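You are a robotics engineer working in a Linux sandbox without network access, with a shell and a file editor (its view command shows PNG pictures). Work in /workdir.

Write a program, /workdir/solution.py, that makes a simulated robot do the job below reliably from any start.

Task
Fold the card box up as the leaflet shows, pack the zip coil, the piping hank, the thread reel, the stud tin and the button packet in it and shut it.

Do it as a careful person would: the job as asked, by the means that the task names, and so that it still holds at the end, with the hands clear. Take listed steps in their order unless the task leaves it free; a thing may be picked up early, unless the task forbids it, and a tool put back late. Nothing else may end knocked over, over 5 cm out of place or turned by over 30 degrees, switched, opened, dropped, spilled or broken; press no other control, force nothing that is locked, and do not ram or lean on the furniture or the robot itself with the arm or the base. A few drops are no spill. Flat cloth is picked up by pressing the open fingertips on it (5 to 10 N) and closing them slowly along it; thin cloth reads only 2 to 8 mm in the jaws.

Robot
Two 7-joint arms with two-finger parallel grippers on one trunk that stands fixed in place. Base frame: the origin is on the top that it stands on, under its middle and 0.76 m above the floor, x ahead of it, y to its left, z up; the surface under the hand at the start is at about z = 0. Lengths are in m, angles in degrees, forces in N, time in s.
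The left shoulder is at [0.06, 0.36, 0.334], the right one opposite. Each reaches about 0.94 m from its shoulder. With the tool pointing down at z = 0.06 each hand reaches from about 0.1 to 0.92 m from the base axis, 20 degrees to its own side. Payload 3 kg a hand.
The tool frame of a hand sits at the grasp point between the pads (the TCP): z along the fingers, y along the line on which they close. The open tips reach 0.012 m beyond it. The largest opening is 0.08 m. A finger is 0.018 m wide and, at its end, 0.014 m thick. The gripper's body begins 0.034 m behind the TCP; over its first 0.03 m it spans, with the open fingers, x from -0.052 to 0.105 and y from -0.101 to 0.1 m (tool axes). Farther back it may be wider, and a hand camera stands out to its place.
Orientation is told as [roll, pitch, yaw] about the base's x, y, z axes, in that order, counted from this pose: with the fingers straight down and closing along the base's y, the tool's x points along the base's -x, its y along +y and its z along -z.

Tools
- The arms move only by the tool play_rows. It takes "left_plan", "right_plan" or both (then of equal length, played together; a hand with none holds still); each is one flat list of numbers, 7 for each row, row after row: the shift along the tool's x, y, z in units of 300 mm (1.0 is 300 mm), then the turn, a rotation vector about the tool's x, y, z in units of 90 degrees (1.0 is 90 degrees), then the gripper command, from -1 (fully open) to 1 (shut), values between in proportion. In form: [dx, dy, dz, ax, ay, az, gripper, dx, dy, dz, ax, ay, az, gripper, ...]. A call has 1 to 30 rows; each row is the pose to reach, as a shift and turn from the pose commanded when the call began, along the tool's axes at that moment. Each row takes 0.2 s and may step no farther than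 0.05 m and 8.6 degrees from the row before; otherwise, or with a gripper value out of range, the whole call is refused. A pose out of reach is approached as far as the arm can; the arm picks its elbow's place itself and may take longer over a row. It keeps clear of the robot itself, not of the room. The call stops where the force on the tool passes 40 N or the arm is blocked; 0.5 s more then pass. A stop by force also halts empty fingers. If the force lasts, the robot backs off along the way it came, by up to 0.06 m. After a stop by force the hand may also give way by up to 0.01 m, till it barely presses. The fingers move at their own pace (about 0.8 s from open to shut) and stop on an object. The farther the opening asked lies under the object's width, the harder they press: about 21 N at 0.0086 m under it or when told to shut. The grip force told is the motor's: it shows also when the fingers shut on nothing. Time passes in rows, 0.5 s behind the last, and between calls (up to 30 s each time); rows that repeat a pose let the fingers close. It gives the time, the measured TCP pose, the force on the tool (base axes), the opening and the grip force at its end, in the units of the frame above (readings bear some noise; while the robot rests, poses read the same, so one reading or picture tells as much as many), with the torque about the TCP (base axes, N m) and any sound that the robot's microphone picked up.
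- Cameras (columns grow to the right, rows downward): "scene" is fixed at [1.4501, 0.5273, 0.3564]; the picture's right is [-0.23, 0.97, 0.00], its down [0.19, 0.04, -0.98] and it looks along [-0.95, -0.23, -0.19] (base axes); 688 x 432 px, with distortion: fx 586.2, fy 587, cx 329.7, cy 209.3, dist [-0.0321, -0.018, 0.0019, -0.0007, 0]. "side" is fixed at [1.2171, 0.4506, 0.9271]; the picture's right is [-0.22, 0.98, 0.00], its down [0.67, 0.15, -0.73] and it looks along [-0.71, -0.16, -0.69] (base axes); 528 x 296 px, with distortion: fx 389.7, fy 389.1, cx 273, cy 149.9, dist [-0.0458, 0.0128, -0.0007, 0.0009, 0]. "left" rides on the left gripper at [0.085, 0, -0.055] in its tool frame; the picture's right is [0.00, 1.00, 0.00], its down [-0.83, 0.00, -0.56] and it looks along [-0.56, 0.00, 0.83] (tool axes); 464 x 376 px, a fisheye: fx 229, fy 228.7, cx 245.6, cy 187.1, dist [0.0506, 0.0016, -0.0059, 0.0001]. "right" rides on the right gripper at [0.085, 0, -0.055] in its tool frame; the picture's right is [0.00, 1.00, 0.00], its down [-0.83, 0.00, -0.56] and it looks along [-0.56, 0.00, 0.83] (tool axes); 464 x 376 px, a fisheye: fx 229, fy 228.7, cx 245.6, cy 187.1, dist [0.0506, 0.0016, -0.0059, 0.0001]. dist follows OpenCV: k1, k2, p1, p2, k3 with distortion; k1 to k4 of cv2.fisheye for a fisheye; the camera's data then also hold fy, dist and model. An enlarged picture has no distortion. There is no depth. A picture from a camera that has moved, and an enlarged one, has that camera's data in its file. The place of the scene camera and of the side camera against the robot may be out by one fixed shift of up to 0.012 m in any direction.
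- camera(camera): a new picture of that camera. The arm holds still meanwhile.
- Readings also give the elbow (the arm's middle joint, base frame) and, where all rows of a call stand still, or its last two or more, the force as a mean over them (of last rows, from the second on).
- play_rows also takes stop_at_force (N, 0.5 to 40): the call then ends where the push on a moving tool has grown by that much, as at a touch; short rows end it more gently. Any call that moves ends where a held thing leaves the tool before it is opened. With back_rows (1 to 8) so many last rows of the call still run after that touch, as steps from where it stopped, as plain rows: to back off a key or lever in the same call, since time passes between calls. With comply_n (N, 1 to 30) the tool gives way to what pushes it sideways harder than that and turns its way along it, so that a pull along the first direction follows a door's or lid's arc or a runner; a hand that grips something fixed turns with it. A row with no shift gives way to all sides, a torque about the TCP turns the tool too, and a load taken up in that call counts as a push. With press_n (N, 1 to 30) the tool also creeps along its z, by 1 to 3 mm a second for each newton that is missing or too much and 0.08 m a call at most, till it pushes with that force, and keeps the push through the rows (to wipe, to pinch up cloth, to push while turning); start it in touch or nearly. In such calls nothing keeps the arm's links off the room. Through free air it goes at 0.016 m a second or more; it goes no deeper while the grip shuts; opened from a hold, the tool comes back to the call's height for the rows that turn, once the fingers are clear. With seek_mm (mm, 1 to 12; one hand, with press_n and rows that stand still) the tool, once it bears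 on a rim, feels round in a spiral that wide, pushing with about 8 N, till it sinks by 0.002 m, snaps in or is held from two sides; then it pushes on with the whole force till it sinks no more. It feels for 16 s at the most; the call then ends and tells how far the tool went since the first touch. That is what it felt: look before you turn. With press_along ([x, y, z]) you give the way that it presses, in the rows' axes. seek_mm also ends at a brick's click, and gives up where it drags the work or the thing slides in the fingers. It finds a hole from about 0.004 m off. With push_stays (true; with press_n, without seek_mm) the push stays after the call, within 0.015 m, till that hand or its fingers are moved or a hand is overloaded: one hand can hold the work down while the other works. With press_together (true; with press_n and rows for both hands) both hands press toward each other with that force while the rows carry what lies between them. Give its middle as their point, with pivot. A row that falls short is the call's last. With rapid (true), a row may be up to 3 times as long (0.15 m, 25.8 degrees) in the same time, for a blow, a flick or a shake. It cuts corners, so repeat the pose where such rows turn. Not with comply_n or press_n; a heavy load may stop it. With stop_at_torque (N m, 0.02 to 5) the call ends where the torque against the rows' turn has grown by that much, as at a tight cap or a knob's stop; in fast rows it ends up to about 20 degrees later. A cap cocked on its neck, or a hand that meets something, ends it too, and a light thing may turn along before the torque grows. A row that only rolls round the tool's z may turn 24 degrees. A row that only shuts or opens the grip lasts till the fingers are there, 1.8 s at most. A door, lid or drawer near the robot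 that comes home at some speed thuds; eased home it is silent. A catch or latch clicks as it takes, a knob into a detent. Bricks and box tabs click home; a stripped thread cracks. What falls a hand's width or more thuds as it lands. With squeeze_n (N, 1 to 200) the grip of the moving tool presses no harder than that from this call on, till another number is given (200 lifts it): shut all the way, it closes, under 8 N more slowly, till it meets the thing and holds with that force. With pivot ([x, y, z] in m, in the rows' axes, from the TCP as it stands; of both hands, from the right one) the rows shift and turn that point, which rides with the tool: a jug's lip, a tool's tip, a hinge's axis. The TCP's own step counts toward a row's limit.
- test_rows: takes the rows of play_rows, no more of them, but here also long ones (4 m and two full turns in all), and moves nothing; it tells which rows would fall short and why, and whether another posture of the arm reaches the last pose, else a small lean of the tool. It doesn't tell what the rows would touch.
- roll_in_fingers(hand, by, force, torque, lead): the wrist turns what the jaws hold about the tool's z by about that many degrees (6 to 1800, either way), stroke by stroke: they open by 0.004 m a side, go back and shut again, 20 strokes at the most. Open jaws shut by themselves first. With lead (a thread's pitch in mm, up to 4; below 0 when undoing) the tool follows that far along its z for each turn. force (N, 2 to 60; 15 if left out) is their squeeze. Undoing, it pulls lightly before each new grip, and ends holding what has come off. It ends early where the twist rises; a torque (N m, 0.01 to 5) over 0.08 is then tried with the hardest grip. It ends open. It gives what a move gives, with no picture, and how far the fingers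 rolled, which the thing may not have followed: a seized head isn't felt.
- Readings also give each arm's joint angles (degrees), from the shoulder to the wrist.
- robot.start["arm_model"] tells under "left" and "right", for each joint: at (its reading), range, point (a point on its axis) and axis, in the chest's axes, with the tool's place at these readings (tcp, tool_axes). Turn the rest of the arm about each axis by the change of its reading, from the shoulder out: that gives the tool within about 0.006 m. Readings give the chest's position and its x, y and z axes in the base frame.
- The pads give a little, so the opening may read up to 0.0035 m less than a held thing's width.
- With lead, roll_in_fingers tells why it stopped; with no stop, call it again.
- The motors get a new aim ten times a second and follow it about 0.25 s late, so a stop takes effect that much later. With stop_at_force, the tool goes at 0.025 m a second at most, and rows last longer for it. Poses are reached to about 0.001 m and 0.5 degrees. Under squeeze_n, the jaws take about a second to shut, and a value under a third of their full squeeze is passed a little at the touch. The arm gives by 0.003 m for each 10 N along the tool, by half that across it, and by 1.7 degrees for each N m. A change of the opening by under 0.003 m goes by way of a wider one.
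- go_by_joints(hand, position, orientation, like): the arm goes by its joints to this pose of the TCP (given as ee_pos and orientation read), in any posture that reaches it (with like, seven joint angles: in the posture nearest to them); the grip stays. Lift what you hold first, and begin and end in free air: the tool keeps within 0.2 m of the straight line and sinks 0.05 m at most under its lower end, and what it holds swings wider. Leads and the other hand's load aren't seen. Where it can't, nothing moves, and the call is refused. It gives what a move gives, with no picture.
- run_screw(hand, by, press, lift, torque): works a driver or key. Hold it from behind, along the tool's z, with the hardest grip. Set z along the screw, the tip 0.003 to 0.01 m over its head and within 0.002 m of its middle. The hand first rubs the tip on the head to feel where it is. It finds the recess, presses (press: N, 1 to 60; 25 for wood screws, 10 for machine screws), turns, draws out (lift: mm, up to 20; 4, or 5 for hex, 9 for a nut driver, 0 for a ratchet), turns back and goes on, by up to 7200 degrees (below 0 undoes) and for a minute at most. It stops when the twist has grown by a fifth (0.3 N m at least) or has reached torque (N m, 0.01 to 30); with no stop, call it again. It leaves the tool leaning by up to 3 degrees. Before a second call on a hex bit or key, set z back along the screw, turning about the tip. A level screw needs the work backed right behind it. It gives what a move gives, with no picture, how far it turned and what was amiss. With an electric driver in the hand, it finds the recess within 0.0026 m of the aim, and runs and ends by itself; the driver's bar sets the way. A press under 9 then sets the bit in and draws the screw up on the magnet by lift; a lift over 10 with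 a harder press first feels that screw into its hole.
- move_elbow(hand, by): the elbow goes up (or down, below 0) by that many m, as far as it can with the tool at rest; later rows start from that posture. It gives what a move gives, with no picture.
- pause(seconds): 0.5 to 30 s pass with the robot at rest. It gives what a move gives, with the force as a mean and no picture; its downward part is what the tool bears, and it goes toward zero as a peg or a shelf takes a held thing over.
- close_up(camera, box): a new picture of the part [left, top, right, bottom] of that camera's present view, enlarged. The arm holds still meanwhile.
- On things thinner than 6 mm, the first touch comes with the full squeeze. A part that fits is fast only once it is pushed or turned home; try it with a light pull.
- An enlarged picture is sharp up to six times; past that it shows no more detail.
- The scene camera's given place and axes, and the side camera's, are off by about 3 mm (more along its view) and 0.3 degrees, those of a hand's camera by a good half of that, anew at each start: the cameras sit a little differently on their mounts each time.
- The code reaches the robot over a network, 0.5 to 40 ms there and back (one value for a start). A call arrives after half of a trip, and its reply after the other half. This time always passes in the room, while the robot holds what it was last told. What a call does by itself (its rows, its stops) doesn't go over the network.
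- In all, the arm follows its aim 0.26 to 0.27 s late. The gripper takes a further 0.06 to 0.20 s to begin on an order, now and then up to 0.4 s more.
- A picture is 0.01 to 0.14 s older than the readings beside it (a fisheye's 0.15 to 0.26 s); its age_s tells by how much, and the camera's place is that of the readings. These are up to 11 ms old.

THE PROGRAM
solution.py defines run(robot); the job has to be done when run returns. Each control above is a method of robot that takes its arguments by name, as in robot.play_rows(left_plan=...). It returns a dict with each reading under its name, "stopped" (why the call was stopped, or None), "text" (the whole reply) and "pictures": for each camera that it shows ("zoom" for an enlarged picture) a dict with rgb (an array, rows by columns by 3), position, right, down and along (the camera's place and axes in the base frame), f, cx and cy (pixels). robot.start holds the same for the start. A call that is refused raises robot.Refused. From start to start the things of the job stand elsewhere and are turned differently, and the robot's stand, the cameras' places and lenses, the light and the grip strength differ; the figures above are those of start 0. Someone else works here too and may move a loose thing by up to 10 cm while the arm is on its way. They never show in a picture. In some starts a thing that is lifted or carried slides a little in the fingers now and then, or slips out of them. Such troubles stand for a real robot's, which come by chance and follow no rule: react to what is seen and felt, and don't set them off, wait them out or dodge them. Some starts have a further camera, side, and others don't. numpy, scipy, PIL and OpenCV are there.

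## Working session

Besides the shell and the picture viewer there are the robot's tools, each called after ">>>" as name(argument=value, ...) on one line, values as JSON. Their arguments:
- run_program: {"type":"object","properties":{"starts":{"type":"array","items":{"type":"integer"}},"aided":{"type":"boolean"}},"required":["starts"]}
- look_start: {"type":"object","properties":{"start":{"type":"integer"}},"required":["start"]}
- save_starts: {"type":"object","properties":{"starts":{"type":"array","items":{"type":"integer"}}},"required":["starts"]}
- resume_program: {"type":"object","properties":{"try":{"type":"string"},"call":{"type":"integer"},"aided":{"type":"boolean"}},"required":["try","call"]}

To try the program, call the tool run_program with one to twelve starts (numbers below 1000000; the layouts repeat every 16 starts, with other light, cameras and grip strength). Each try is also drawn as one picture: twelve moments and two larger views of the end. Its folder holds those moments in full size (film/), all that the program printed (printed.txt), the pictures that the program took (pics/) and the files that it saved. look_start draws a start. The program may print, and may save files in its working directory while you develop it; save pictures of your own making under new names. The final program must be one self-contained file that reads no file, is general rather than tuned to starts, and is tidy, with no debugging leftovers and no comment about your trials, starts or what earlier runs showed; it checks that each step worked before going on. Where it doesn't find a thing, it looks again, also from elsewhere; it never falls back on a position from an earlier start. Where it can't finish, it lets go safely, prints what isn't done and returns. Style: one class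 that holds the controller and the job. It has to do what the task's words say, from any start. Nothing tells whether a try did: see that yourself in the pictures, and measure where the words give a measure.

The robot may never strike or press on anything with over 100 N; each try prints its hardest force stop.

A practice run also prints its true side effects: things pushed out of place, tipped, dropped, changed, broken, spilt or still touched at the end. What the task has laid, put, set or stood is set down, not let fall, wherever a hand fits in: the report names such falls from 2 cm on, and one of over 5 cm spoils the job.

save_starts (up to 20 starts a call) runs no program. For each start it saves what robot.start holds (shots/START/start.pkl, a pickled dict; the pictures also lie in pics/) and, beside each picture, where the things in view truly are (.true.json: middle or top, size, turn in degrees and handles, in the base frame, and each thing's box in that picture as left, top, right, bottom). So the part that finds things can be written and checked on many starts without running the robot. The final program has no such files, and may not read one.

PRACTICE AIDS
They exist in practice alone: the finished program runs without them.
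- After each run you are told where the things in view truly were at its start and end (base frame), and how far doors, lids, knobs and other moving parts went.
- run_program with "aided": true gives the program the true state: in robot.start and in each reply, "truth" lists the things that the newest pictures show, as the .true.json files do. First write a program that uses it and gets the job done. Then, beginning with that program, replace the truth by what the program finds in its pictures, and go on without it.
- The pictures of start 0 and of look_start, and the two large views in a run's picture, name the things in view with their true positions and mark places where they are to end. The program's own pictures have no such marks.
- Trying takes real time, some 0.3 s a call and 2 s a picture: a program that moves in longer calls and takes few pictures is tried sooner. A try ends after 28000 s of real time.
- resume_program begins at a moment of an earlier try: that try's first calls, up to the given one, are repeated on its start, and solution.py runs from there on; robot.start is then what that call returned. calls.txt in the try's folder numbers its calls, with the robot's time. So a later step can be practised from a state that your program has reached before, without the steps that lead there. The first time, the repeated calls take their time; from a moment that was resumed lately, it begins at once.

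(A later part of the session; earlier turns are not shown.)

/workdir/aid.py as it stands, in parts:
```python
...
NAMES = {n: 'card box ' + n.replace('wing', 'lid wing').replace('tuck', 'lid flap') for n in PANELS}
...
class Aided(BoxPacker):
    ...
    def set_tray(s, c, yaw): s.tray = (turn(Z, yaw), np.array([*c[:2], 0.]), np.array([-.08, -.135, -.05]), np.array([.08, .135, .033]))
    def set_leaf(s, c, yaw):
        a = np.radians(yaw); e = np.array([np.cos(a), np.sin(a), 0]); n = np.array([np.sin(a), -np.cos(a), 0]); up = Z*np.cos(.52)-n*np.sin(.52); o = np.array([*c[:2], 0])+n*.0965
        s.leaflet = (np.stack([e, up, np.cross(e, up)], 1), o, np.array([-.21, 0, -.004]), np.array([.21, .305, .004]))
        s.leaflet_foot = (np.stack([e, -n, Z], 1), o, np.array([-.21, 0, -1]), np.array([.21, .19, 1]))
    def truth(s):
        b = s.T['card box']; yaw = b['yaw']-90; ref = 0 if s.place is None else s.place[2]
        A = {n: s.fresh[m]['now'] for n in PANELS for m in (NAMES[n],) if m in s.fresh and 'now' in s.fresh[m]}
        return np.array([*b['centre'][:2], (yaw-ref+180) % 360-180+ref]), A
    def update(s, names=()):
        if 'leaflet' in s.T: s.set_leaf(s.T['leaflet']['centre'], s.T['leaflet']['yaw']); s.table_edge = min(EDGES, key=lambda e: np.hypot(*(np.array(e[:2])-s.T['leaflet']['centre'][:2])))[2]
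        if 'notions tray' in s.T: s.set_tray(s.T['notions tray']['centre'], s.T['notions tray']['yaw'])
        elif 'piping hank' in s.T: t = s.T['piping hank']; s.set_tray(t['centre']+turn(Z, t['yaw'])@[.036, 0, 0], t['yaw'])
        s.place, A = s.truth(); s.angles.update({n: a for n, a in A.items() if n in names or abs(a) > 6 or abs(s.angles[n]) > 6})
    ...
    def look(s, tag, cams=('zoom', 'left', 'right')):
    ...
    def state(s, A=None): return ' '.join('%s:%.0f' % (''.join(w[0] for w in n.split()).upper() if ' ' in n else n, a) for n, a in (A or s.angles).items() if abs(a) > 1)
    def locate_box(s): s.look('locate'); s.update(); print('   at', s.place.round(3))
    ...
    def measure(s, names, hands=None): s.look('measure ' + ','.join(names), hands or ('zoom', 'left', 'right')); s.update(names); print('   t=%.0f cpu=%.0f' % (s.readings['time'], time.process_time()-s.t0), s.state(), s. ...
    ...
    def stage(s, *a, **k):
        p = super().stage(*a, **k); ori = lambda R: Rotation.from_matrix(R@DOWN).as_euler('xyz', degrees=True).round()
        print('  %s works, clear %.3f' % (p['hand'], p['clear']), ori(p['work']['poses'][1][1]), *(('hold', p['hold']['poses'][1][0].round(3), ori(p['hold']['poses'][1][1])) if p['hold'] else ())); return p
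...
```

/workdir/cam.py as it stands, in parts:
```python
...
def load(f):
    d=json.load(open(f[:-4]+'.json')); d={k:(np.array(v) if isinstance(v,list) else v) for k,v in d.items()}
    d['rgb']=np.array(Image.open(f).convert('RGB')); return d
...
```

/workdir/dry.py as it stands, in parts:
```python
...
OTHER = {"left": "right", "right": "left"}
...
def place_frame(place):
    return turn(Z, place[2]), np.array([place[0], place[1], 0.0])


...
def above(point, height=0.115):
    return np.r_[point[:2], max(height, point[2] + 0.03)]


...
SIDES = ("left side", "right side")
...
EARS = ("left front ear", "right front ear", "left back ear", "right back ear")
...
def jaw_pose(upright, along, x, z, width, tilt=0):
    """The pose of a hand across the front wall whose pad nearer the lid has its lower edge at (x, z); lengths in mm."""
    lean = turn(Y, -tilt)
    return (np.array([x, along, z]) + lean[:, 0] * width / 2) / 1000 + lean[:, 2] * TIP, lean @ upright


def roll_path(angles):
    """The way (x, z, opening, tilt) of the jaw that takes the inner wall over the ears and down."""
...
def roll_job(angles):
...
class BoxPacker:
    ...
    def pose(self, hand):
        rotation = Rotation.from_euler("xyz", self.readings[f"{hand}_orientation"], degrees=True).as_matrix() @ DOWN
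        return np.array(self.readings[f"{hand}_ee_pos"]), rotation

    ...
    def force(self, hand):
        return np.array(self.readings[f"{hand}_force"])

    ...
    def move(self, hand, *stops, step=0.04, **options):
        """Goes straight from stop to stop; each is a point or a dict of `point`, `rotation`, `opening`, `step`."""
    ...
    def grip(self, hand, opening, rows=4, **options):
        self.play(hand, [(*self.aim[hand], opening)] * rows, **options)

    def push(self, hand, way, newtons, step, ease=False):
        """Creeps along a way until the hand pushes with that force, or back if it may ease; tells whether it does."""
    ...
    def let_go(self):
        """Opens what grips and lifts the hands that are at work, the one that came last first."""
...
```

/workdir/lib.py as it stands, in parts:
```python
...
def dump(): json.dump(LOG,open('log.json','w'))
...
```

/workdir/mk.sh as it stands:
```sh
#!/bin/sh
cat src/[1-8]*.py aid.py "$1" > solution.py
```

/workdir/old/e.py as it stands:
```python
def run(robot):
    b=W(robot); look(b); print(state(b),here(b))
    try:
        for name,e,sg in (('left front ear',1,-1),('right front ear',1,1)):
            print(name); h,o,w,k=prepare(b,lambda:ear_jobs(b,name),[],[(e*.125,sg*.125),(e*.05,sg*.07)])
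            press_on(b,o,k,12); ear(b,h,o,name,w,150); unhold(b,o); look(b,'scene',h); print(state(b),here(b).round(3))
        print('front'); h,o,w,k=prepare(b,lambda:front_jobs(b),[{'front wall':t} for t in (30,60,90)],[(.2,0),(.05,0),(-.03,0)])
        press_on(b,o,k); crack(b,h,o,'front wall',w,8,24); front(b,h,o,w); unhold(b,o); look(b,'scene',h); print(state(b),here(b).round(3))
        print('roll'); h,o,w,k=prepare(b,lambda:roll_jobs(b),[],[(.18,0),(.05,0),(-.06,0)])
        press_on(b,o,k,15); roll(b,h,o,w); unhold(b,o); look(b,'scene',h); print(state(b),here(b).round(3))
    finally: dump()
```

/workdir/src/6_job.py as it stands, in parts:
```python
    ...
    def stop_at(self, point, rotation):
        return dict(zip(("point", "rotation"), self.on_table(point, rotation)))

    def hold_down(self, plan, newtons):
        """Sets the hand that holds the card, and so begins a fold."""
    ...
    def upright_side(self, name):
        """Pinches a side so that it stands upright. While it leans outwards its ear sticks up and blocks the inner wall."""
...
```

```bash
cd /workdir; for s in 0 1 2 3 4 5 7 8 9 10 11 12; do echo "== $s"; awk '/^fold the front wall/{f=1} f{print; if(/^fold the inner wall/){n++}; if(n>=2||/^fold the tuck/)exit}' runs/067_start$s/printed.txt | grep -v "works\|^   at\|^fold" | cut -c1-150; done
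```

```text
== 0
   crack 6.2
   t=390 cpu=32 WT:7 LS:78 LFE:76 LBE:94 RS:86 RFE:76 RBE:94 [  0.331   0.296 -90.   ]
   peak F [1.  0.1 2.4] H [-2.2 -1.9 27.9] w 0.0003 FW:83 WT:30 IW:7 LS:78 LFE:88 LBE:94 RFE:88 RBE:94 [  0.331   0.296 -90.   ]
   t=407 cpu=32 FW:40 WT:17 IW:1 LS:78 LFE:76 LBE:94 RS:81 RFE:77 RBE:94 [  0.331   0.296 -90.   ]
  slide [  0.331   0.296 -90.   ] -> [ 0.375  0.43  66.   ] room 0.012 cpu=40
   t=449 cpu=41 FW:36 WT:16 IW:1 LS:90 LFE:86 LBE:94 RS:90 RFE:86 RBE:94 [ 0.376  0.43  66.   ]
   peak F [-2.2  0.1  6.3] H [0.2 1.4 0.6] w 0.0244 FW:90 WT:97 IW:61 BW:-6 LFE:90 LBE:94 RFE:90 RBE:94 [ 0.376  0.43  66.   ]
   t=492 cpu=42 FW:52 WT:57 IW:32 LS:90 LFE:87 LBE:94 RS:90 RFE:87 RBE:94 [ 0.376  0.433 67.   ]
== 1
   crack 6.3
   t=387 cpu=32 WT:10 LS:76 LFE:76 LBE:95 RS:84 RFE:78 RBE:95 [  0.336   0.297 -84.   ]
   peak F [0.7 0.4 3. ] H [-1.3 -0.7 31.7] w 0.0 FW:85 WT:28 IW:7 LFE:88 LBE:95 RS:80 RFE:88 RBE:95 [  0.336   0.297 -84.   ]
   t=403 cpu=32 FW:41 WT:15 IW:1 LS:76 LFE:76 LBE:95 RS:80 RFE:78 RBE:95 [  0.337   0.298 -84.   ]
  slide [  0.337   0.298 -84.   ] -> [ 0.375  0.46  72.   ] room 0.010 cpu=39
   t=450 cpu=40 FW:32 WT:15 IW:1 LS:92 LFE:88 LBE:94 RS:84 RFE:78 RBE:95 [ 0.376  0.464 72.   ]
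   t=462 cpu=40 FW:31 WT:15 IW:1 LS:92 LFE:88 LBE:94 RS:85 RFE:78 RBE:95 [ 0.376  0.464 72.   ]
STOP stopped in row 5 (left hand): the held thing left the tool; the commanded p
STOP stopped in row 6 (left hand): the held thing left the tool; the commanded p
   peak F [1.7 0.9 3.6] H [-0.1  0.4  0.4] w 0.0117 FW:91 WT:57 IW:122 LFE:90 RFE:90 [ 0.376  0.463 72.   ]
   t=516 cpu=41 FW:52 WT:34 IW:71 LS:92 LFE:86 LBE:94 RS:85 RFE:83 RBE:95 [ 0.371  0.447 72.   ]
== 2
   crack 6.7
   t=376 cpu=27 WT:7 LS:81 LFE:76 LBE:93 RS:83 RFE:77 RBE:94 [   0.317    0.324 -127.   ]
   peak F [-0.1  0.6  3. ] H [-3.1 -3.8 26.3] w 0.0 FW:87 WT:22 IW:8 LS:80 LFE:89 LBE:93 RFE:89 RBE:94 [   0.317    0.324 -127.   ]
   t=394 cpu=28 FW:42 WT:12 IW:3 LS:80 LFE:77 LBE:93 RS:78 RFE:77 RBE:94 [   0.317    0.324 -127.   ]
   t=406 cpu=28 FW:37 WT:12 IW:3 LS:90 LFE:86 LBE:93 RS:78 RFE:77 RBE:94 [   0.318    0.324 -127.   ]
   t=418 cpu=28 FW:35 WT:12 IW:3 LS:90 LFE:85 LBE:93 RS:84 RFE:78 RBE:94 [   0.317    0.325 -127.   ]
   peak F [0.9 1.1 2.4] H [-0.2 -0.5  0.2] w 0.0122 FW:90 WT:58 IW:121 LFE:90 RFE:90 RBE:94 [   0.316    0.327 -127.   ]
   t=473 cpu=29 FW:51 WT:34 IW:70 LS:90 LFE:86 LBE:93 RS:84 RFE:83 RBE:94 [   0.316    0.327 -127.   ]
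== 3
   crack 5.7
   t=364 cpu=32 WT:9 LS:83 LFE:76 LBE:94 RS:86 RFE:76 RBE:94 [   0.284    0.265 -114.   ]
   peak F [1.2 0.3 0. ] H [-3.  -3.  27.4] w 0.0 FW:88 WT:22 IW:7 LS:80 LFE:89 LBE:94 RFE:89 RBE:94 [   0.285    0.264 -114.   ]
   t=381 cpu=32 FW:42 WT:13 IW:1 LS:80 LFE:77 LBE:94 RS:86 RFE:77 RBE:94 [   0.284    0.264 -114.   ]
   t=395 cpu=32 FW:39 WT:13 IW:1 LS:80 LFE:77 LBE:94 RS:92 RFE:88 RBE:94 [   0.283    0.264 -114.   ]
   peak F [0.7 1.1 4.5] H [-0.3 -0.   0.4] w 0.0201 FW:90 WT:78 IW:89 LFE:90 LBE:94 RFE:90 RBE:94 [   0.282    0.26  -114.   ]
   t=430 cpu=33 FW:52 WT:55 IW:47 LS:80 LFE:87 LBE:94 RS:92 RFE:88 RBE:94 [   0.282    0.26  -114.   ]
== 4
  slide [  0.3     0.206 -96.   ] -> [  0.36   0.28 -90.  ] room 0.017 cpu=40
   crack 7.2
   t=438 cpu=43 LS:90 LFE:76 LBE:95 RS:82 RFE:76 RBE:94 [  0.361   0.281 -90.   ]
   crack 3.9
   t=449 cpu=43 WT:8 LS:89 LFE:76 LBE:95 RS:82 RFE:76 RBE:94 [  0.362   0.281 -90.   ]
   peak F [ 1.  -0.1  3. ] H [-4.1 -1.8 23. ] w 0.0001 FW:84 WT:28 IW:7 LS:82 LFE:88 LBE:95 RFE:88 RBE:94 [  0.362   0.281 -90.   ]
   t=466 cpu=44 FW:40 WT:15 IW:1 LS:82 LFE:77 LBE:95 RS:82 RFE:77 RBE:94 [  0.362   0.281 -90.   ]
   t=482 cpu=44 FW:22 WT:12 IW:1 LS:87 LFE:77 LBE:95 RS:79 RFE:77 RBE:94 [  0.364   0.28  -90.   ]
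   t=495 cpu=45 FW:22 WT:12 IW:1 LS:87 LFE:77 LBE:95 RS:86 RFE:76 RBE:94 [  0.362   0.279 -90.   ]
   peak F [-0.3  0.3 -0.8] H [0.5 0.1 0.1] w 0.0001 FW:22 WT:11 LFE:77 RS:86 RFE:76 RBE:94 [  0.361   0.279 -90.   ]
   t=545 cpu=46 FW:15 WT:11 IW:40 LS:87 LFE:77 LBE:95 RS:86 RFE:76 RBE:94 [  0.362   0.24  -89.   ]
== 5
   crack 4.6
   t=376 cpu=34 WT:8 LS:73 LFE:76 LBE:95 RS:81 RFE:76 RBE:95 [  0.331   0.312 -78.   ]
   peak F [ 0.8 -0.9  1.2] H [-3.3 -3.1 25.8] w 0.0001 FW:84 WT:29 IW:7 LS:73 LFE:88 LBE:95 RFE:88 RBE:95 [  0.331   0.312 -78.   ]
   t=394 cpu=34 FW:40 WT:16 IW:1 LS:73 LFE:77 LBE:95 RS:81 RFE:77 RBE:95 [  0.331   0.312 -78.   ]
  slide [  0.331   0.312 -78.   ] -> [   0.345    0.31  -102.   ] room 0.011 cpu=41
   t=430 cpu=43 FW:34 WT:16 IW:1 LS:73 LFE:77 LBE:95 RS:84 RFE:77 RBE:95 [   0.344    0.311 -102.   ]
   peak F [-0.4 -0.3  5.2] H [-0.7  0.4  0.4] w 0.0258 FW:101 WT:134 LS:69 LFE:172 RBE:94 [   0.341    0.299 -102.   ]
   t=465 cpu=43 FW:60 WT:78 IW:2 LS:72 LFE:102 LBE:95 RS:66 RFE:102 RBE:94 [   0.342    0.305 -102.   ]
== 7
   crack 6.0
   t=315 cpu=22 WT:10 LS:90 LFE:76 LBE:95 RS:86 RFE:76 RBE:95 [  0.407   0.223 -66.   ]
   peak F [1.  0.6 2.4] H [-2.7 -2.3 26. ] w 0.0001 FW:85 WT:25 IW:6 LFE:89 LBE:95 RS:81 RFE:89 RBE:95 [  0.407   0.223 -66.   ]
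   t=335 cpu=23 FW:41 WT:14 IW:1 LS:82 LFE:77 LBE:95 RS:86 RFE:77 RBE:95 [  0.407   0.223 -66.   ]
   t=350 cpu=24 FW:37 WT:14 IW:1 LS:90 LFE:86 LBE:95 RS:86 RFE:76 RBE:94 [  0.407   0.223 -66.   ]
   t=361 cpu=24 FW:36 WT:14 IW:1 LS:90 LFE:86 LBE:95 RS:92 RFE:88 RBE:94 [  0.406   0.222 -66.   ]
   peak F [-3.9 -1.  14.4] H [-0.2  0.5  0.1] w 0.0212 FW:90 WT:97 IW:61 LFE:90 RFE:90 RBE:94 [  0.407   0.223 -66.   ]
   t=398 cpu=25 FW:49 WT:57 IW:32 LS:90 LFE:87 LBE:95 RS:92 RFE:87 RBE:94 [  0.406   0.225 -66.   ]
== 8
   crack 7.4
   t=359 cpu=24 LS:86 LFE:76 LBE:96 RS:88 RFE:76 RBE:96 [  0.315   0.151 -42.   ]
   crack 5.6
   t=370 cpu=25 WT:8 LS:86 LFE:76 LBE:96 RS:88 RFE:76 RBE:96 [  0.314   0.151 -42.   ]
   peak F [ 0.2 -0.9  3.6] H [-4.9 -0.7 22.9] w 0.0 FW:82 WT:32 IW:9 LFE:88 LBE:94 RS:82 RFE:88 RBE:96 [  0.315   0.151 -43.   ]
   t=388 cpu=25 FW:38 WT:16 IW:1 LS:81 LFE:76 LBE:94 RS:82 RFE:76 RBE:96 [  0.315   0.149 -43.   ]
  slide [  0.315   0.149 -43.   ] -> [  0.345   0.265 -96.   ] room 0.014 cpu=31
   t=423 cpu=33 FW:33 WT:16 IW:1 LS:90 LFE:85 LBE:94 RS:92 RFE:88 RBE:96 [  0.346   0.264 -96.   ]
STOP stopped in row 3 (right hand): the held thing left the tool; the commanded 
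   peak F [ 0.8 -0.5  1.9] H [-0.1  0.3 -0.5] w 0.0122 FW:90 WT:71 IW:110 LFE:90 RFE:90 RBE:95 [  0.344   0.265 -96.   ]
!! heard: click, click
   t=477 cpu=34 FW:90 WT:87 IW:92 LS:90 LFE:90 LBE:94 RS:90 RFE:90 RBE:95 [  0.344   0.267 -96.   ]
== 9
   crack 7.4
STOP stopped in row 3 (left hand): the force on the tool passed its limit at 40 
   t=393 cpu=28 WT:6 IW:-1 LS:80 LFE:76 LBE:95 RS:86 RFE:76 RBE:96 [  0.316   0.295 -90.   ]
   peak F [0.5 1.  3.3] H [ 0.1 -2.7 25.9] w 0.0 FW:82 WT:33 IW:8 LS:79 LFE:88 LBE:95 RFE:88 RBE:96 [  0.316   0.295 -90.   ]
   t=420 cpu=30 FW:39 WT:18 IW:1 LS:79 LFE:76 LBE:95 RS:81 RFE:77 RBE:96 [  0.317   0.294 -90.   ]
   t=436 cpu=31 FW:23 WT:14 IW:1 LS:87 LFE:77 LBE:95 RS:81 RFE:77 RBE:96 [  0.319   0.293 -90.   ]
   t=451 cpu=31 FW:21 WT:14 IW:1 LS:87 LFE:77 LBE:95 RS:87 RFE:76 RBE:96 [  0.318   0.292 -90.   ]
   peak F [ 0.2  0.7 -0.3] H [-0.6  0.9  0.1] w 0.0002 FW:21 WT:12 IW:-1 LS:87 LFE:77 RS:87 RFE:76 RBE:96 [  0.32    0.293 -90.   ]
   t=501 cpu=32 FW:15 WT:12 IW:40 LS:87 LFE:77 LBE:94 RS:87 RFE:76 RBE:96 [  0.321   0.254 -90.   ]
== 10
   crack 6.1
   t=426 cpu=36 WT:10 LS:90 LFE:77 LBE:94 RS:86 RFE:76 RBE:94 [   0.266    0.225 -107.   ]
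   peak F [ 0.4 -0.4  3.4] H [-3.8 -0.9 28.2] w 0.0 FW:77 WT:38 IW:10 LS:82 LFE:87 LBE:94 RS:81 RBE:94 [   0.266    0.225 -107.   ]
   t=442 cpu=37 FW:37 WT:18 IW:1 LS:82 LFE:77 LBE:94 RS:81 RFE:76 RBE:94 [   0.265    0.225 -107.   ]
  slide [   0.265    0.225 -107.   ] -> [ 0.39   0.415 72.   ] room 0.017 cpu=45
   t=486 cpu=46 FW:32 WT:18 IW:1 LS:91 LFE:87 LBE:94 RS:90 RFE:85 RBE:94 [ 0.39   0.414 72.   ]
   peak F [0.8 0.8 3.9] H [-0.2 -0.2  0.3] w 0.0246 FW:90 WT:93 IW:66 LFE:90 RFE:90 [ 0.392  0.419 72.   ]
   t=522 cpu=47 FW:51 WT:56 IW:35 LS:90 LFE:87 LBE:94 RS:90 RFE:87 RBE:94 [ 0.391  0.42  72.   ]
== 11
   crack 7.5
   t=327 cpu=18 WT:8 LS:87 LFE:77 LBE:94 RS:88 RFE:76 RBE:95 [   0.383    0.369 -145.   ]
   peak F [0.8 0.1 1.2] H [-1.9 -0.4 27.3] w 0.0002 FW:84 WT:29 IW:7 LS:82 LBE:94 RS:82 RFE:88 RBE:95 [   0.383    0.369 -145.   ]
   t=344 cpu=18 FW:40 WT:16 IW:1 LS:82 LFE:77 LBE:94 RS:82 RFE:77 RBE:95 [   0.383    0.369 -145.   ]
   t=355 cpu=18 FW:37 WT:16 IW:1 LS:92 LFE:88 LBE:94 RS:82 RFE:76 RBE:95 [   0.383    0.369 -145.   ]
   t=366 cpu=19 FW:36 WT:16 IW:1 LS:92 LFE:88 LBE:94 RS:90 RFE:86 RBE:94 [   0.382    0.37  -145.   ]
   peak F [-0.7  0.4  2.6] H [0.1 0.2 0. ] w 0.0126 FW:90 WT:71 IW:109 LFE:90 LBE:93 RFE:90 RBE:94 [   0.383    0.371 -145.   ]
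!! heard: click, click
   t=417 cpu=19 FW:90 WT:87 IW:92 LS:90 LFE:90 LBE:93 RS:90 RFE:90 RBE:94 [   0.383    0.372 -145.   ]
== 12
   crack 5.5
   t=329 cpu=21 WT:8 LS:86 LFE:77 LBE:95 RS:85 RFE:77 RBE:96 [ 0.468  0.389 30.   ]
   peak F [1.2 0.7 2.4] H [-4.  -1.9 23.7] w 0.0 FW:89 WT:21 IW:6 LS:82 LFE:90 LBE:95 RFE:90 RBE:96 [ 0.468  0.389 30.   ]
   t=347 cpu=21 FW:42 WT:12 IW:1 LS:86 LFE:78 LBE:95 RS:81 RFE:77 RBE:96 [ 0.468  0.389 30.   ]
   t=360 cpu=22 FW:40 WT:12 IW:1 LS:90 LFE:86 LBE:95 RS:81 RFE:77 RBE:96 [ 0.468  0.39  30.   ]
   t=372 cpu=22 FW:38 WT:12 IW:1 LS:90 LFE:86 LBE:95 RS:92 RFE:88 RBE:96 [ 0.469  0.389 30.   ]
STOP stopped in row 5 (left hand): the held thing left the tool; the commanded p
   peak F [-0.7 -0.8  3.8] H [ 0.   0.1 -0.1] w 0.012 FW:90 WT:69 IW:111 LFE:90 LBE:94 RFE:90 RBE:95 [ 0.467  0.39  30.   ]
!! heard: click, click
   t=456 cpu=25 FW:90 WT:85 IW:94 LS:90 LFE:90 LBE:94 RS:90 RFE:90 RBE:95 [ 0.468  0.39  30.   ]
```

```bash
cd /workdir && ls runs | tail -22 | tr '\n' ' '; for r in runs/06[1-6]_*; do echo "== $r"; cut -c1-170 $r/printed.txt | tail -14; done; cat e.py
```

```text
057_start4 058_start4 059_start4 060_start4 061_start4 062_start4 063_start4 064_start4 065_start4 066_start4 067_start0 067_start1 067_start10 067_start11 067_start12 067_start2 067_start3 067_start4 067_start5 067_start7 067_start8 067_start9 == runs/061_start4
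Traceback (most recent call last):
  File "solution.py", line 1369, in run
    try: b.locate_box(); print(b.state()); job(b)
                                           ~~~^^^
  File "solution.py", line 1374, in job
    b.insist('sweep', lambda: b.fold_flap('back wall', [lambda: shut_job({**b.angles, 'back wall': 44, 'lid': 14})]), ['back wall', 'lid'], lambda: b.angles['back wall'] 
    ~~~~~~~~^^^^^^^^^^^^^^^^^^^^^^^^^^^^^^^^^^^^^^^^^^^^^^^^^^^^^^^^^^^^^^^^^^^^^^^^^^^^^^^^^^^^^^^^^^^^^^^^^^^^^^^^^^^^^^^^^^^^^^^^^^^^^^^^^^^^^^^^^^^^^^^^^^^^^^^^^^^^^^
  File "solution.py", line 1310, in insist
    raise RuntimeError(f"it didn't manage to {task}")
RuntimeError: it didn't manage to sweep
== runs/062_start4
  File "solution.py", line 1369, in run
    try: b.locate_box(); print(b.state()); job(b)
                                           ~~~^^^
  File "solution.py", line 1385, in job
    b.move(hand, *[stop(*p)]*(1 if p[2] else 6)); show(p)
    ~~~~~~^^^^^^^^^^^^^^^^^^^^^^^^^^^^^^^^^^^^^^
  File "solution.py", line 676, in move
    self.play(hand, rows, **options)
    ~~~~~~~~~^^^^^^^^^^^^^^^^^^^^^^^
  File "solution.py", line 663, in play
    raise InterruptedError(reply["stopped"] or "out of reach")
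InterruptedError: stopped in row 1 (right hand): the held thing left the tool; the commanded pose is now the measured one
== runs/063_start4
  File "solution.py", line 1369, in run
    try: b.locate_box(); print(b.state()); job(b)
                                           ~~~^^^
  File "solution.py", line 1385, in job
    b.move(hand, *[stop(*p) for p in [(48.5,25,42),(56,17,34)]]); show('b')
    ~~~~~~^^^^^^^^^^^^^^^^^^^^^^^^^^^^^^^^^^^^^^^^^^^^^^^^^^^^^^
  File "solution.py", line 676, in move
    self.play(hand, rows, **options)
    ~~~~~~~~~^^^^^^^^^^^^^^^^^^^^^^^
  File "solution.py", line 663, in play
    raise InterruptedError(reply["stopped"] or "out of reach")
InterruptedError: stopped in row 6 (right hand): the held thing left the tool; the commanded pose is now the measured one
== runs/064_start4
b x 56.1 z 18.1 w 34.3 [-0.4  0.   2. ] 88 52 97 82 83
STOP stopped in row 2 (right hand): the held thing left the tool; the commanded 
(66, 16, 24) x 65.5 z 15.6 w 24.4 [-0.2 -0.3  2. ] 89 50 111 82 83
(76, 16, 14) x 75.3 z 15.4 w 14.2 [-0.5 -0.4 -0.3] 90 52 120 82 83
(84.5, 16, 0) x 80.5 z 15.5 w 8.6 [-0.6  0.2 -0.1] 90 58 122 82 83
(84.5, 16, 0) x 80.5 z 15.4 w 8.6 [-0.3  0.3 -0.1] 90 58 121 82 83
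push x 79.6 z 15.2 w 8.7 [0.9 0.2 5.6] 90 59 120 82 83
push x 79.6 z 15.1 w 8.7 [ 2.2 -1.9 13.9] 90 60 120 82 83
push x 79.7 z 14.3 w 8.9 [ 4.1 -4.7 18. ] 90 60 119 82 83
push x 79.4 z 12.3 w 8.8 [ 1.9 -2.8 16.6] 90 61 119 82 83
push x 79.3 z 12.2 w 8.8 [ 5.7 -5.9 24.8] 90 61 118 82 83
push x 79.2 z 12.0 w 8.8 [ 6.7 -8.4 32. ] 90 63 116 82 83

   t=288 cpu=3 FW:51 WT:35 IW:70 LS:82 LFE:86 LBE:-34 RS:83 RFE:86 RBE:-39 [  0.282   0.209 -61.   ]
== runs/065_start4
STOP stopped in row 2 (right hand): the held thing left the tool; the commanded 
STOP stopped in row 2 (left hand): the force on the tool passed its limit at 40 
(66, 16, 24) x 61.4 z 19.8 w 21.5 [ 2.9 -0.8  2.9] 89 95 66 89 90
(76, 16, 14) x 70.6 z 20.1 w 19.1 [-2.5 -1.   8.7] 89 88 76 89 90
(84.5, 16, 0) x 72.0 z 20.3 w 18.0 [-3.   0.8  6.4] 89 86 78 89 90
(84.5, 16, 0) x 72.3 z 20.3 w 18.1 [-2.1 -0.2 10.2] 89 85 81 89 90
push x 72.2 z 20.3 w 18.2 [-1.9 -1.9 12.7] 89 84 81 89 90
push x 72.2 z 19.9 w 18.2 [-0.7 -5.2 22.1] 89 84 82 89 90
push x 71.7 z 17.6 w 18.9 [-1.8 -1.8 21.2] 89 84 82 89 89
push x 71.2 z 15.4 w 19.3 [-2.1 -1.3 24.1] 89 84 82 89 89
push x 70.7 z 12.1 w 19.9 [-3.  -1.2 23.5] 89 83 83 89 89
push x 70.3 z 10.5 w 20.2 [-1.6 -1.9 28.1] 89 83 83 89 89

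   t=312 cpu=2 FW:51 WT:55 IW:48 LS:89 LFE:87 LBE:-34 RS:89 RFE:86 RBE:-39 [  0.286   0.208 -61.   ]
== runs/066_start4
(78, 25) tcp 82.5 40.3 w 17.6 [-0.  -0.7  2.6] 90 72 99 [  0.285   0.206 -61.   ]
shut tcp 82.4 39.8 w 12.4 [1.3 0.2 3.3] 90 70 110 [  0.283   0.209 -61.   ]
upright tcp 83.3 37.7 w 9.0 [-1.4 -3.2  7.4] 90 70 110 [  0.283   0.209 -61.   ]
push tcp 83.5 37.1 w 9.4 [ 1.4 -1.9 11.4] 90 77 104 [  0.284   0.209 -61.   ]
!! heard: click, click
push tcp 83.2 35.7 w 9.4 [ 0.5 -3.2 17. ] 90 80 100 [  0.284   0.209 -61.   ]
push tcp 83.0 33.3 w 9.3 [ 1.6 -1.6 17.6] 90 80 100 [  0.284   0.209 -61.   ]
push tcp 82.7 30.3 w 9.3 [ 1.2 -0.3 16.7] 90 81 100 [  0.283   0.209 -61.   ]
push tcp 82.3 26.9 w 9.3 [ 0.4 -1.  16.4] 90 81 99 [  0.283   0.21  -61.   ]
push tcp 82.0 23.9 w 9.3 [-1.1 -0.1 15.6] 90 82 98 [  0.283   0.21  -61.   ]
push tcp 81.5 22.5 w 9.3 [ 0.  -4.3 20. ] 90 83 97 [  0.283   0.211 -61.   ]
push tcp 81.5 22.2 w 9.3 [ 0.1 -5.6 26.7] 90 86 95 [  0.283   0.211 -61.   ]
heard: click, click
   t=318 cpu=1 FW:90 WT:87 IW:92 LS:89 LFE:90 LBE:-34 RS:90 RFE:90 RBE:-39 [  0.283   0.21  -61.   ]
def run(robot):
    b = Aided(robot)
    try: b.locate_box(); print(b.state()); job(b)
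    finally: json.dump(b.log, open('log.json', 'w'), default=list)
def job(b):
    b.set_leaf((.391,-.145),172); b.set_tray((.571,.274),-175); b.table_edge=.44
    b.angles.update({'left side':82,'right side':83,'left front ear':78,'right front ear':79,'left back ear':-34,'right back ear':-39, 'front wall':44,'wall top':14})
    for n in SIDES: b.upright_side(n); b.measure(SIDES)
    plan = b.stage(lambda: roll_job(b.angles)); hand = plan['hand']; R0 = plan["work"]["poses"][0][1]
    def stop(x, z, w, tilt=0, step=0.004):
        T = turn(Y, -tilt); return dict(b.stop_at(np.array([x, 0, z])/1000 + T@[w/2000, 0, TIP], T@R0), opening=w/1000, step=step)
    def show(tag):
        b.look(hand); F, o = place_frame(b.place); A = b.truth()[1]; p = 1000*F.T@(b.pose(hand)[0]-o); w = 1000*b.readings[hand+'_grip_width']
        print(tag, 'tcp %.1f %.1f w %.1f' % (p[0], p[2], w), (F.T@b.force(hand)).round(1), *['%.0f' % A[n] for n in ('front wall', 'wall top', 'inner wall')], b.truth()[0].round(3))
    b.hold_down(plan, 18)
    W = 64; T = 13
    path = [(x, z, W) for x, z, w in roll_path(b.angles)[:6]]
    first = stop(*path[0]); b.move(hand, dict(first, point=above(first["point"]), step=0.04), dict(first, step=0.025), squeeze_n=200)
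    b.move(hand, *[stop(*p, 0, .012) for p in path[1:]], *[stop(*p, 0, .005) for p in [(86.5,100.7,W),(72,95.6,W),(59,86.6,W),(49,73,W)]], *[stop(*p, 0, .003) for p in [(43,60,W),(41,45,58),(44,35,48)]]); show('a')
    b.move(OTHER[hand], b.aim[OTHER[hand]][0] + Z * 0.003, step=0.002)
    b.move(hand, stop(48,26,44,T/2), stop(53,19,40,T)); show('b')
    b.move(OTHER[hand], b.aim[OTHER[hand]][0] + Z * 0.008, step=0.004)
    for x, z in [(60,19),(67,21),(73,23),(78,25)]:
        b.move(hand, stop(x, z, (92-x)/.975, T, .002)); show((x, z))
    b.grip(hand, 0, 4); show('shut')
    b.move(hand, dict(stop(83.5, 22, 0, 0, .002))); show('upright')
    b.grip(hand, 0, 4, squeeze_n=12)
    for k in range(8):
        b.move(hand, b.aim[hand][0]-Z*.003, step=.001); show('push')
        if b.force(hand)[2] > 25: break
    print(b.heard)
    b.gripping[hand] = .08; b.let_go(); b.measure([])
```

```bash
cd /workdir && cat > t.py <<'E'
import pickle,glob,sys,numpy as np
for s in sys.argv[1:]:
    n=0
    for f in sorted(glob.glob(f'runs/067_start{s}/look*.pkl')):
        L=pickle.load(open(f,'rb')); T=L['truth']
        if L['tag']=='peak' and T.get('card box wall top',{}).get('now',0)>50 and n<1:
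            n+=1
            print(s,f[-7:],[ (k[9:],v.get('now'),v['centre'][2]) for k,v in T.items() if k.startswith('card box') and any(w in k for w in('front','side','wall top','inner'))], {k:v for k,v in L['readings'].items() if 'grasp' in k})
E
python3 t.py 0 1 2 3 7 8 10 11 12; python3 - <<'E'
import pickle
L=pickle.load(open('/workdir/runs/067_start1/look010.pkl','rb'))
for k,v in L['truth'].items():
    if 'card' in k: print(k,v)
E
```

```text
card box {'name': 'card box', 'centre': [0.273, 0.343, 0.002], 'size': [0.203, 0.173, 0.003], 'yaw': 84.0, 'tilt': 0, 'foot_top_z': [0.0, 0.003]}
card box inside {'name': 'card box inside', 'top': [0.271, 0.343, 0.003], 'size': [0.176, 0.136], 'yaw': 84.0}
card box left side {'name': 'card box left side', 'centre': [0.262, 0.242, 0.028], 'moves': 'turns', 'axis': [-0.99, 0.1, 0.0], 'pivot': [0.262, 0.242, 0.002], 'now': 91.3, 'shut_open': [90.0, 0.0]}
card box right side {'name': 'card box right side', 'centre': [0.286, 0.47, 0.007], 'moves': 'turns', 'axis': [0.99, -0.1, 0.0], 'pivot': [0.283, 0.444, 0.002], 'now': 11.5, 'shut_open': [90.0, 0.0]}
card box left front ear {'name': 'card box left front ear', 'centre': [0.366, 0.213, 0.028], 'handles': [[0.382, 0.197, 0.018]], 'moves': 'turns', 'axis': [0.0, 0.02, 1.0], 'pivot': [0.345, 0.234, 0.029], 'now': -38.8, 'shut_open': [90.0, 0.0]}
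card box front wall {'name': 'card box front wall', 'centre': [0.386, 0.331, 0.002], 'moves': 'turns', 'axis': [-0.1, -0.99, 0.0], 'pivot': [0.359, 0.334, 0.002], 'now': 0.1, 'shut_open': [90.0, 0.0]}
card box right front ear {'name': 'card box right front ear', 'centre': [0.398, 0.458, 0.007], 'handles': [[0.42, 0.451, 0.006]], 'moves': 'turns', 'axis': [-0.1, -0.97, -0.2], 'pivot': [0.369, 0.462, 0.007], 'now': 0.1, 'shut_open': [90.0, 0.0]}
card box wall top {'name': 'card box wall top', 'centre': [0.415, 0.328, 0.002], 'moves': 'turns', 'axis': [-0.1, -0.99, 0.0], 'pivot': [0.412, 0.328, 0.002], 'now': -0.0, 'shut_open': [90.0, 0.0]}
card box inner wall {'name': 'card box inner wall', 'centre': [0.444, 0.325, 0.002], 'handles': [[0.463, 0.323, 0.002]], 'moves': 'turns', 'axis': [-0.1, -0.99, 0.0], 'pivot': [0.419, 0.328, 0.002], 'now': -0.0, 'shut_open': [90.0, 0.0]}
card box right back ear {'name': 'card box right back ear', 'centre': [0.174, 0.481, 0.007], 'handles': [[0.151, 0.479, 0.006]], 'moves': 'turns', 'axis': [0.1, 0.97, 0.2], 'pivot': [0.203, 0.479, 0.007], 'now': 0.1, 'shut_open': [90.0, 0.0]}
card box left back ear {'name': 'card box left back ear', 'centre': [0.155, 0.235, 0.028], 'handles': [[0.136, 0.223, 0.018]], 'moves': 'turns', 'axis': [0.0, -0.02, -1.0], 'pivot': [0.18, 0.251, 0.029], 'now': -38.2, 'shut_open': [90.0, 0.0]}Traceback (most recent call last):
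  File "/workdir/t.py", line 8, in <module>
    print(s,f[-7:],[ (k[9:],v.get('now'),v['centre'][2]) for k,v in T.items() if k.startswith('card box') and any(w in k for w in('front','side','wall top','inner'))], {k:v for k,v in L['readings'].items() if 'grasp' in k})
                                         ~^^^^^^^^^^
KeyError: 'centre'
```

```bash
cd /workdir && sed -i "s/v\['centre'\]\[2\]) for k,v in T.items() if k.startswith('card box')/v['centre'][2],v.get('pivot',[0,0,0])[2]) for k,v in T.items() if k.startswith('card box') and 'centre' in v/" t.py; python3 t.py 0 1 2 3 7 8 10 11 12; ls runs/067_start1 | head -80 | tr '\n' ' '
```

```text
0 040.pkl [('wall top', 96.7, 0.048, 0.048), ('inner wall', 61.2, 0.024, 0.048), ('front wall', 90.4, 0.022, -0.005), ('left front ear', 89.9, 0.024, 0.026), ('right front ear', 89.9, 0.019, 0.019)] {'left_grasp_force': 18.4, 'right_grasp_force': 16.3}
1 041.pkl [('inner wall', 122.0, 0.034, 0.061), ('front wall', 90.6, 0.031, 0.004), ('wall top', 57.4, 0.059, 0.057), ('right front ear', 90.0, 0.032, 0.031), ('left front ear', 90.0, 0.032, 0.031)] {'left_grasp_force': 44.5, 'right_grasp_force': 33.7}
2 035.pkl [('inner wall', 121.4, 0.032, 0.058), ('front wall', 90.5, 0.028, 0.002), ('wall top', 58.0, 0.056, 0.055), ('right front ear', 90.0, 0.029, 0.029), ('left front ear', 90.0, 0.029, 0.029)] {'left_grasp_force': 23.1, 'right_grasp_force': 27.0}
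3 033.pkl [('inner wall', 88.7, 0.033, 0.059), ('front wall', 90.5, 0.031, 0.004), ('wall top', 77.8, 0.058, 0.057), ('left front ear', 90.0, 0.031, 0.032), ('right front ear', 90.0, 0.03, 0.032)] {'left_grasp_force': 21.2, 'right_grasp_force': 21.6}
7 033.pkl [('wall top', 97.2, 0.054, 0.055), ('inner wall', 60.6, 0.029, 0.054), ('front wall', 90.3, 0.028, 0.002), ('right front ear', 89.8, 0.028, 0.029), ('left front ear', 89.8, 0.028, 0.029)] {'left_grasp_force': 16.7, 'right_grasp_force': 19.8}
8 037.pkl [('inner wall', 109.5, 0.032, 0.059), ('front wall', 90.5, 0.03, 0.003), ('wall top', 70.6, 0.057, 0.056), ('right front ear', 90.0, 0.03, 0.031), ('left front ear', 90.0, 0.03, 0.031)] {'left_grasp_force': 23.5, 'right_grasp_force': 28.4}
10 044.pkl [('inner wall', 65.6, 0.032, 0.056), ('front wall', 90.5, 0.031, 0.004), ('wall top', 93.4, 0.057, 0.057), ('right front ear', 90.0, 0.03, 0.031), ('left front ear', 90.0, 0.03, 0.031)] {'left_grasp_force': 20.4, 'right_grasp_force': 16.4}
11 032.pkl [('inner wall', 109.1, 0.031, 0.057), ('front wall', 90.5, 0.029, 0.002), ('wall top', 71.0, 0.056, 0.055), ('right front ear', 90.0, 0.029, 0.03), ('left front ear', 90.0, 0.028, 0.03)] {'left_grasp_force': 27.9, 'right_grasp_force': 33.8}
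12 034.pkl [('inner wall', 110.9, 0.031, 0.057), ('front wall', 90.5, 0.029, 0.002), ('wall top', 69.1, 0.056, 0.055), ('left front ear', 90.0, 0.029, 0.029), ('right front ear', 90.0, 0.028, 0.029)] {'left_grasp_force': 38.4, 'right_grasp_force': 30.4}
calls.txt film film.png log.json look001.pkl look002.pkl look003.pkl look004.pkl look005.pkl look006.pkl look007.pkl look008.pkl look009.pkl look010.pkl look011.pkl look012.pkl look013.pkl look014.pkl look015.pkl look016.pkl look017.pkl look018.pkl look019.pkl look020.pkl look021.pkl look022.pkl look023.pkl look024.pkl look025.pkl look026.pkl look027.pkl look028.pkl look029.pkl look030.pkl look031.pkl look032.pkl look033.pkl look034.pkl look035.pkl look036.pkl look037.pkl look038.pkl look039.pkl look040.pkl look041.pkl look042.pkl look043.pkl look044.pkl look045.pkl look046.pkl look047.pkl look048.pkl look049.pkl look050.pkl look051.pkl look052.pkl look053.pkl look054.pkl look055.pkl look056.pkl look057.pkl pics printed.txt solution.py 
```

```bash
cd /workdir && cat > e_roll.py <<'E'
def run(robot):
    b = Aided(robot)
    try: b.locate_box(); print(b.state()); job(b)
    finally: json.dump(b.log, open('log.json', 'w'), default=list)
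def setup(b, upright):
    b.set_leaf((.391,-.145),172); b.set_tray((.571,.274),-175); b.table_edge=.44
    b.angles.update({'left side':82,'right side':83,'left front ear':78,'right front ear':79,'left back ear':-34,'right back ear':-39, 'front wall':44,'wall top':14})
    for n in upright: b.upright_side(n)
    plan = b.stage(lambda: roll_job(b.angles)); hand = plan['hand']; R0 = plan["work"]["poses"][0][1]
    def stop(x, z, w, tilt=0, step=0.004):
        p, r = jaw_pose(R0, 0, x, z, w, tilt); return dict(b.stop_at(p, r), opening=w/1000, step=step)
    def show(tag, cams=None):
        b.look(tag, cams or (hand, 'zoom')); F, o = place_frame(b.place); A = b.truth()[1]; p = 1000*F.T@(b.pose(hand)[0]-o); w = 1000*b.readings[hand+'_grip_width']
        ax = [np.degrees(np.arccos(abs(b.fresh[m]['axis'][2]))) if m in b.fresh else -1 for m in (NAMES[EARS[0]], NAMES[EARS[1]])]
        lean = [np.degrees(np.arcsin(np.hypot(*b.fresh[m]['axis'][:2]))) if m in b.fresh else -1 for m in (NAMES[EARS[0]], NAMES[EARS[1]])]
        print(tag, 'tcp %.1f %.1f w %.1f g %.0f' % (p[0], p[2], w, b.readings[hand+'_grasp_force']), (F.T@b.force(hand)).round(1), *['%.0f' % A.get(n, np.nan) for n in ('front wall', 'wall top', 'inner wall', *EARS[:2], *SIDES)], 'lean %.0f %.0f' % tuple(lean), b.truth()[0].round(3), b.heard[-12:])
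    return plan, hand, stop, show
E
cat e_roll.py > e.py; cat >> e.py <<'E'
def job(b):
    plan, hand, stop, show = setup(b, []); H = OTHER[hand]
    b.hold_down(plan, 18)
    path = roll_path(b.angles)
    first = stop(*path[0]); b.move(hand, dict(first, point=above(first["point"]), step=0.04), dict(first, step=0.025), squeeze_n=200)
    b.move(hand, *[stop(*p, 0, .012) for p in path[1:7]])
    for p in path[7:13]: b.move(hand, stop(*p, 0, .005)); show(p, (hand,))
    b.push(H, -Z, 8, .002, ease=True)
    b.move(hand, stop(50, 24, 42), stop(60, 20, 32))
    b.move(H, b.pose(H)[0] + Z * 0.006, step=0.003)
    b.move(hand, stop(70, 20, 20, 0, .002), stop(77.5, 20, 12, 0, .002)); show('closed')
    b.move(hand, stop(77.5, 13, 12, 0, .002)); show('down')
    for f in (10, 20, 28, 35):
        b.push(hand, -Z, f, .0007); show(f)
    b.move(hand, b.aim[hand][0] + Z * .012, step=.003); show('up')
    b.grip(hand, .017, 3); show('17')
    b.push(hand, -Z, 20, .001); show('20'); b.push(hand, -Z, 34, .0007); show('34')
    b.gripping[hand] = .08; b.let_go(); b.measure([])
E
./mk.sh e.py
```

```text
(no output)
```

>>> resume_program(try="047_start4", call=115, aided=true)

```text
start 4: the program ran to its end; ended at 331 s after 88 calls; force stops 0; side effects: none; picture: runs/068_start4/film.png
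truly, at the start (base frame, m): card box middle [0.279, 0.179, 0.002], turned 112.0 degrees; zip coil middle [0.6, 0.366, 0.017], turned -175.0 degrees; card box inside top [0.278, 0.178, 0.003], turned 112.0 degrees; piping hank middle [0.607, 0.276, 0.016], turned -175.0 degrees; thread reel middle [0.527, 0.32, 0.018], turned -175.0 degrees; stud tin middle [0.538, 0.211, 0.015], turned -175.0 degrees; button packet middle [0.615, 0.182, 0.016], turned -175.0 degrees; card box right front ear middle [0.335, 0.34, 0.002], turned to -0.0 degrees (shut 90.0, open 0.0); card box inner wall middle [0.439, 0.245, 0.002], turned to -0.0 degrees (shut 90.0, open 0.0); card box wall top middle [0.412, 0.233, 0.002], turned to -0.0 degrees (shut 90.0, open 0.0); card box front wall middle [0.384, 0.222, 0.002], turned to -0.0 degrees (shut 90.0, open 0.0); card box right side middle [0.231, 0.297, 0.002], turned to 0.0 degrees (shut 90.0, open 0.0); leaflet middle [0.391, -0.145, 0.133], turned 172.0 degrees; card box left front ear middle [0.432, 0.103, 0.002], turned to -0.0 degrees (shut 90.0, open 0.0); notions tray middle [0.571, 0.274, 0.006], turned -175.0 degrees; iron heat dial middle [0.92, -0.035, 0.087], turned to 0.0 degrees (shut 0.0, open 270.0)
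truly, at the end (base frame, m): card box middle [0.351, 0.417, 0.002], turned 155.0 degrees; zip coil middle [0.6, 0.366, 0.017], turned -175.0 degrees; card box inside top [0.351, 0.416, 0.003], turned 155.0 degrees; piping hank middle [0.607, 0.276, 0.016], turned -175.0 degrees; thread reel middle [0.527, 0.32, 0.018], turned -175.0 degrees; stud tin middle [0.538, 0.211, 0.015], turned -175.0 degrees; button packet middle [0.615, 0.182, 0.016], turned -175.0 degrees; card box wall top middle [0.386, 0.493, 0.056], turned to 70.8 degrees (shut 90.0, open 0.0); card box inner wall middle [0.384, 0.488, 0.031], turned to 103.7 degrees (shut 90.0, open 0.0); card box front wall middle [0.388, 0.496, 0.028], turned to 89.4 degrees (shut 90.0, open 0.0); card box right front ear middle [0.321, 0.523, 0.028], turned to 89.6 degrees (shut 90.0, open 0.0); card box lid middle [0.258, 0.216, 0.002], turned to 0.0 degrees (shut 90.0, open 0.0); card box lid flap middle [0.215, 0.122, 0.002], turned to 1.2 degrees (shut 90.0, open 0.0); card box right side middle [0.259, 0.46, 0.028], turned to 90.1 degrees (shut 90.0, open 0.0); card box left side middle [0.443, 0.374, 0.028], turned to 90.1 degrees (shut 90.0, open 0.0); card box right lid wing middle [0.15, 0.262, 0.002], turned to 1.4 degrees (shut 90.0, open 0.0)
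truly, parts that move: card box right front ear turns from 90 (shut) to 0 (open) degrees: -0 at the start, -0 to 95.1 on the way, 89.6 at the end; card box inner wall turns from 90 (shut) to 0 (open) degrees: -0 at the start, -0 to 105.5 on the way, 103.7 at the end; card box wall top turns from 90 (shut) to 0 (open) degrees: -0 at the start, -0 to 97.9 on the way, 70.8 at the end; card box front wall turns from 90 (shut) to 0 (open) degrees: -0 at the start, -0 to 90.6 on the way, 89.4 at the end; card box right side turns from 90 (shut) to 0 (open) degrees: 0 at the start, 0 to 90.1 on the way, 90.1 at the end; card box left front ear turns from 90 (shut) to 0 (open) degrees: -0 at the start, -0 to 94.9 on the way, 89.6 at the end; iron heat dial turns from 0 (shut) to 270 (open) degrees: 0 at the start, 0 to 0 on the way, 0 at the end; card box right back ear turns from 90 (shut) to 0 (open) degrees: -38.7 at the start, -38.9 to -38.7 on the way, -38.9 at the end
   at [  0.283   0.209 -61.   ]
FW:44 WT:14 LFE:78 RS:83 RFE:79 RBE:-39
  slide [  0.283   0.209 -61.   ] -> [ 0.345  0.415 66.   ] room 0.012 cpu=5
   at [ 0.346  0.414 66.   ]
  left works, clear 0.018 [  0.   0. -90.] hold [-0.23   0.     0.015] [  0.   0. 180.]
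(72, 95.6, 64) tcp 103.9 108.5 w 64.0 g 0 [4.4 0.3 1.5] 91 30 8 91 92 nan nan lean 5 6 [ 0.346  0.414 66.   ] 
(59, 86.6, 64) tcp 92.0 99.9 w 63.9 g 0 [4.1 1.1 1.1] 91 47 12 92 93 nan nan lean 5 6 [ 0.346  0.414 66.   ] 
(49, 73, 64) tcp 81.0 86.9 w 64.2 g 0 [ 2.4 -0.2  2.4] 91 60 12 94 94 nan nan lean 4 4 [ 0.346  0.414 66.   ] 
(43, 60, 64) tcp 75.0 74.2 w 64.2 g 0 [ 3.7 -0.1  2.6] 91 71 14 95 95 nan nan lean 3 3 [ 0.346  0.414 66.   ] 
(41, 45, 58) tcp 69.8 59.2 w 58.0 g 0 [ 1.2 -0.   4.4] 91 89 14 94 94 nan nan lean 1 1 [ 0.346  0.414 66.   ] 
(44, 35, 48) tcp 67.5 48.5 w 47.6 g 0 [ 1.1 -0.9  4.3] 88 97 21 90 90 nan nan lean 0 0 [ 0.346  0.415 66.   ] 
closed tcp 82.1 33.5 w 20.4 g 26 [-1.1 -0.4  5.2] 89 94 67 90 90 nan nan lean 0 0 [ 0.348  0.417 66.   ] 
down tcp 83.2 31.5 w 20.5 g 26 [-3.6  5.  19. ] 89 93 68 90 90 nan nan lean 2 2 [ 0.348  0.417 66.   ] 
10 tcp 83.2 31.5 w 20.5 g 26 [-3.6  5.  19. ] 89 93 68 90 90 nan nan lean 2 2 [ 0.348  0.418 66.   ] 
20 tcp 83.2 31.5 w 20.5 g 26 [-3.6  5.  19. ] 89 93 68 90 90 nan nan lean 2 2 [ 0.348  0.418 66.   ] 
28 tcp 85.0 27.7 w 21.1 g 28 [ 1.1  5.6 26.2] 90 86 77 90 90 nan nan lean 6 6 [ 0.349  0.418 66.   ] 
35 tcp 85.6 25.2 w 21.7 g 29 [ 4.9  5.4 32.1] 90 84 80 90 90 nan nan lean 8 8 [ 0.35   0.418 66.   ] 
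up tcp 84.7 27.8 w 15.0 g 18 [ 3.3  1.  11. ] 90 71 100 90 90 nan nan lean 4 4 [ 0.349  0.415 66.   ] 
17 tcp 85.1 29.7 w 16.8 g 0 [-0.1 -0.7 -1. ] 89 71 104 90 90 nan nan lean 0 0 [ 0.349  0.415 66.   ] 
20 tcp 85.0 18.5 w 17.8 g 3 [ 1.8  4.8 19.2] 90 71 104 90 90 nan nan lean 6 6 [ 0.349  0.414 65.   ] 
34 tcp 86.6 15.7 w 18.7 g 7 [ 0.1  4.7 33.6] 90 69 106 90 90 nan nan lean 10 10 [ 0.35   0.414 65.   ] 
   t=331 cpu=7 FW:89 WT:71 IW:104 LS:90 LFE:90 LBE:-34 RS:90 RFE:90 RBE:-39 [ 0.351  0.417 65.   ]
```

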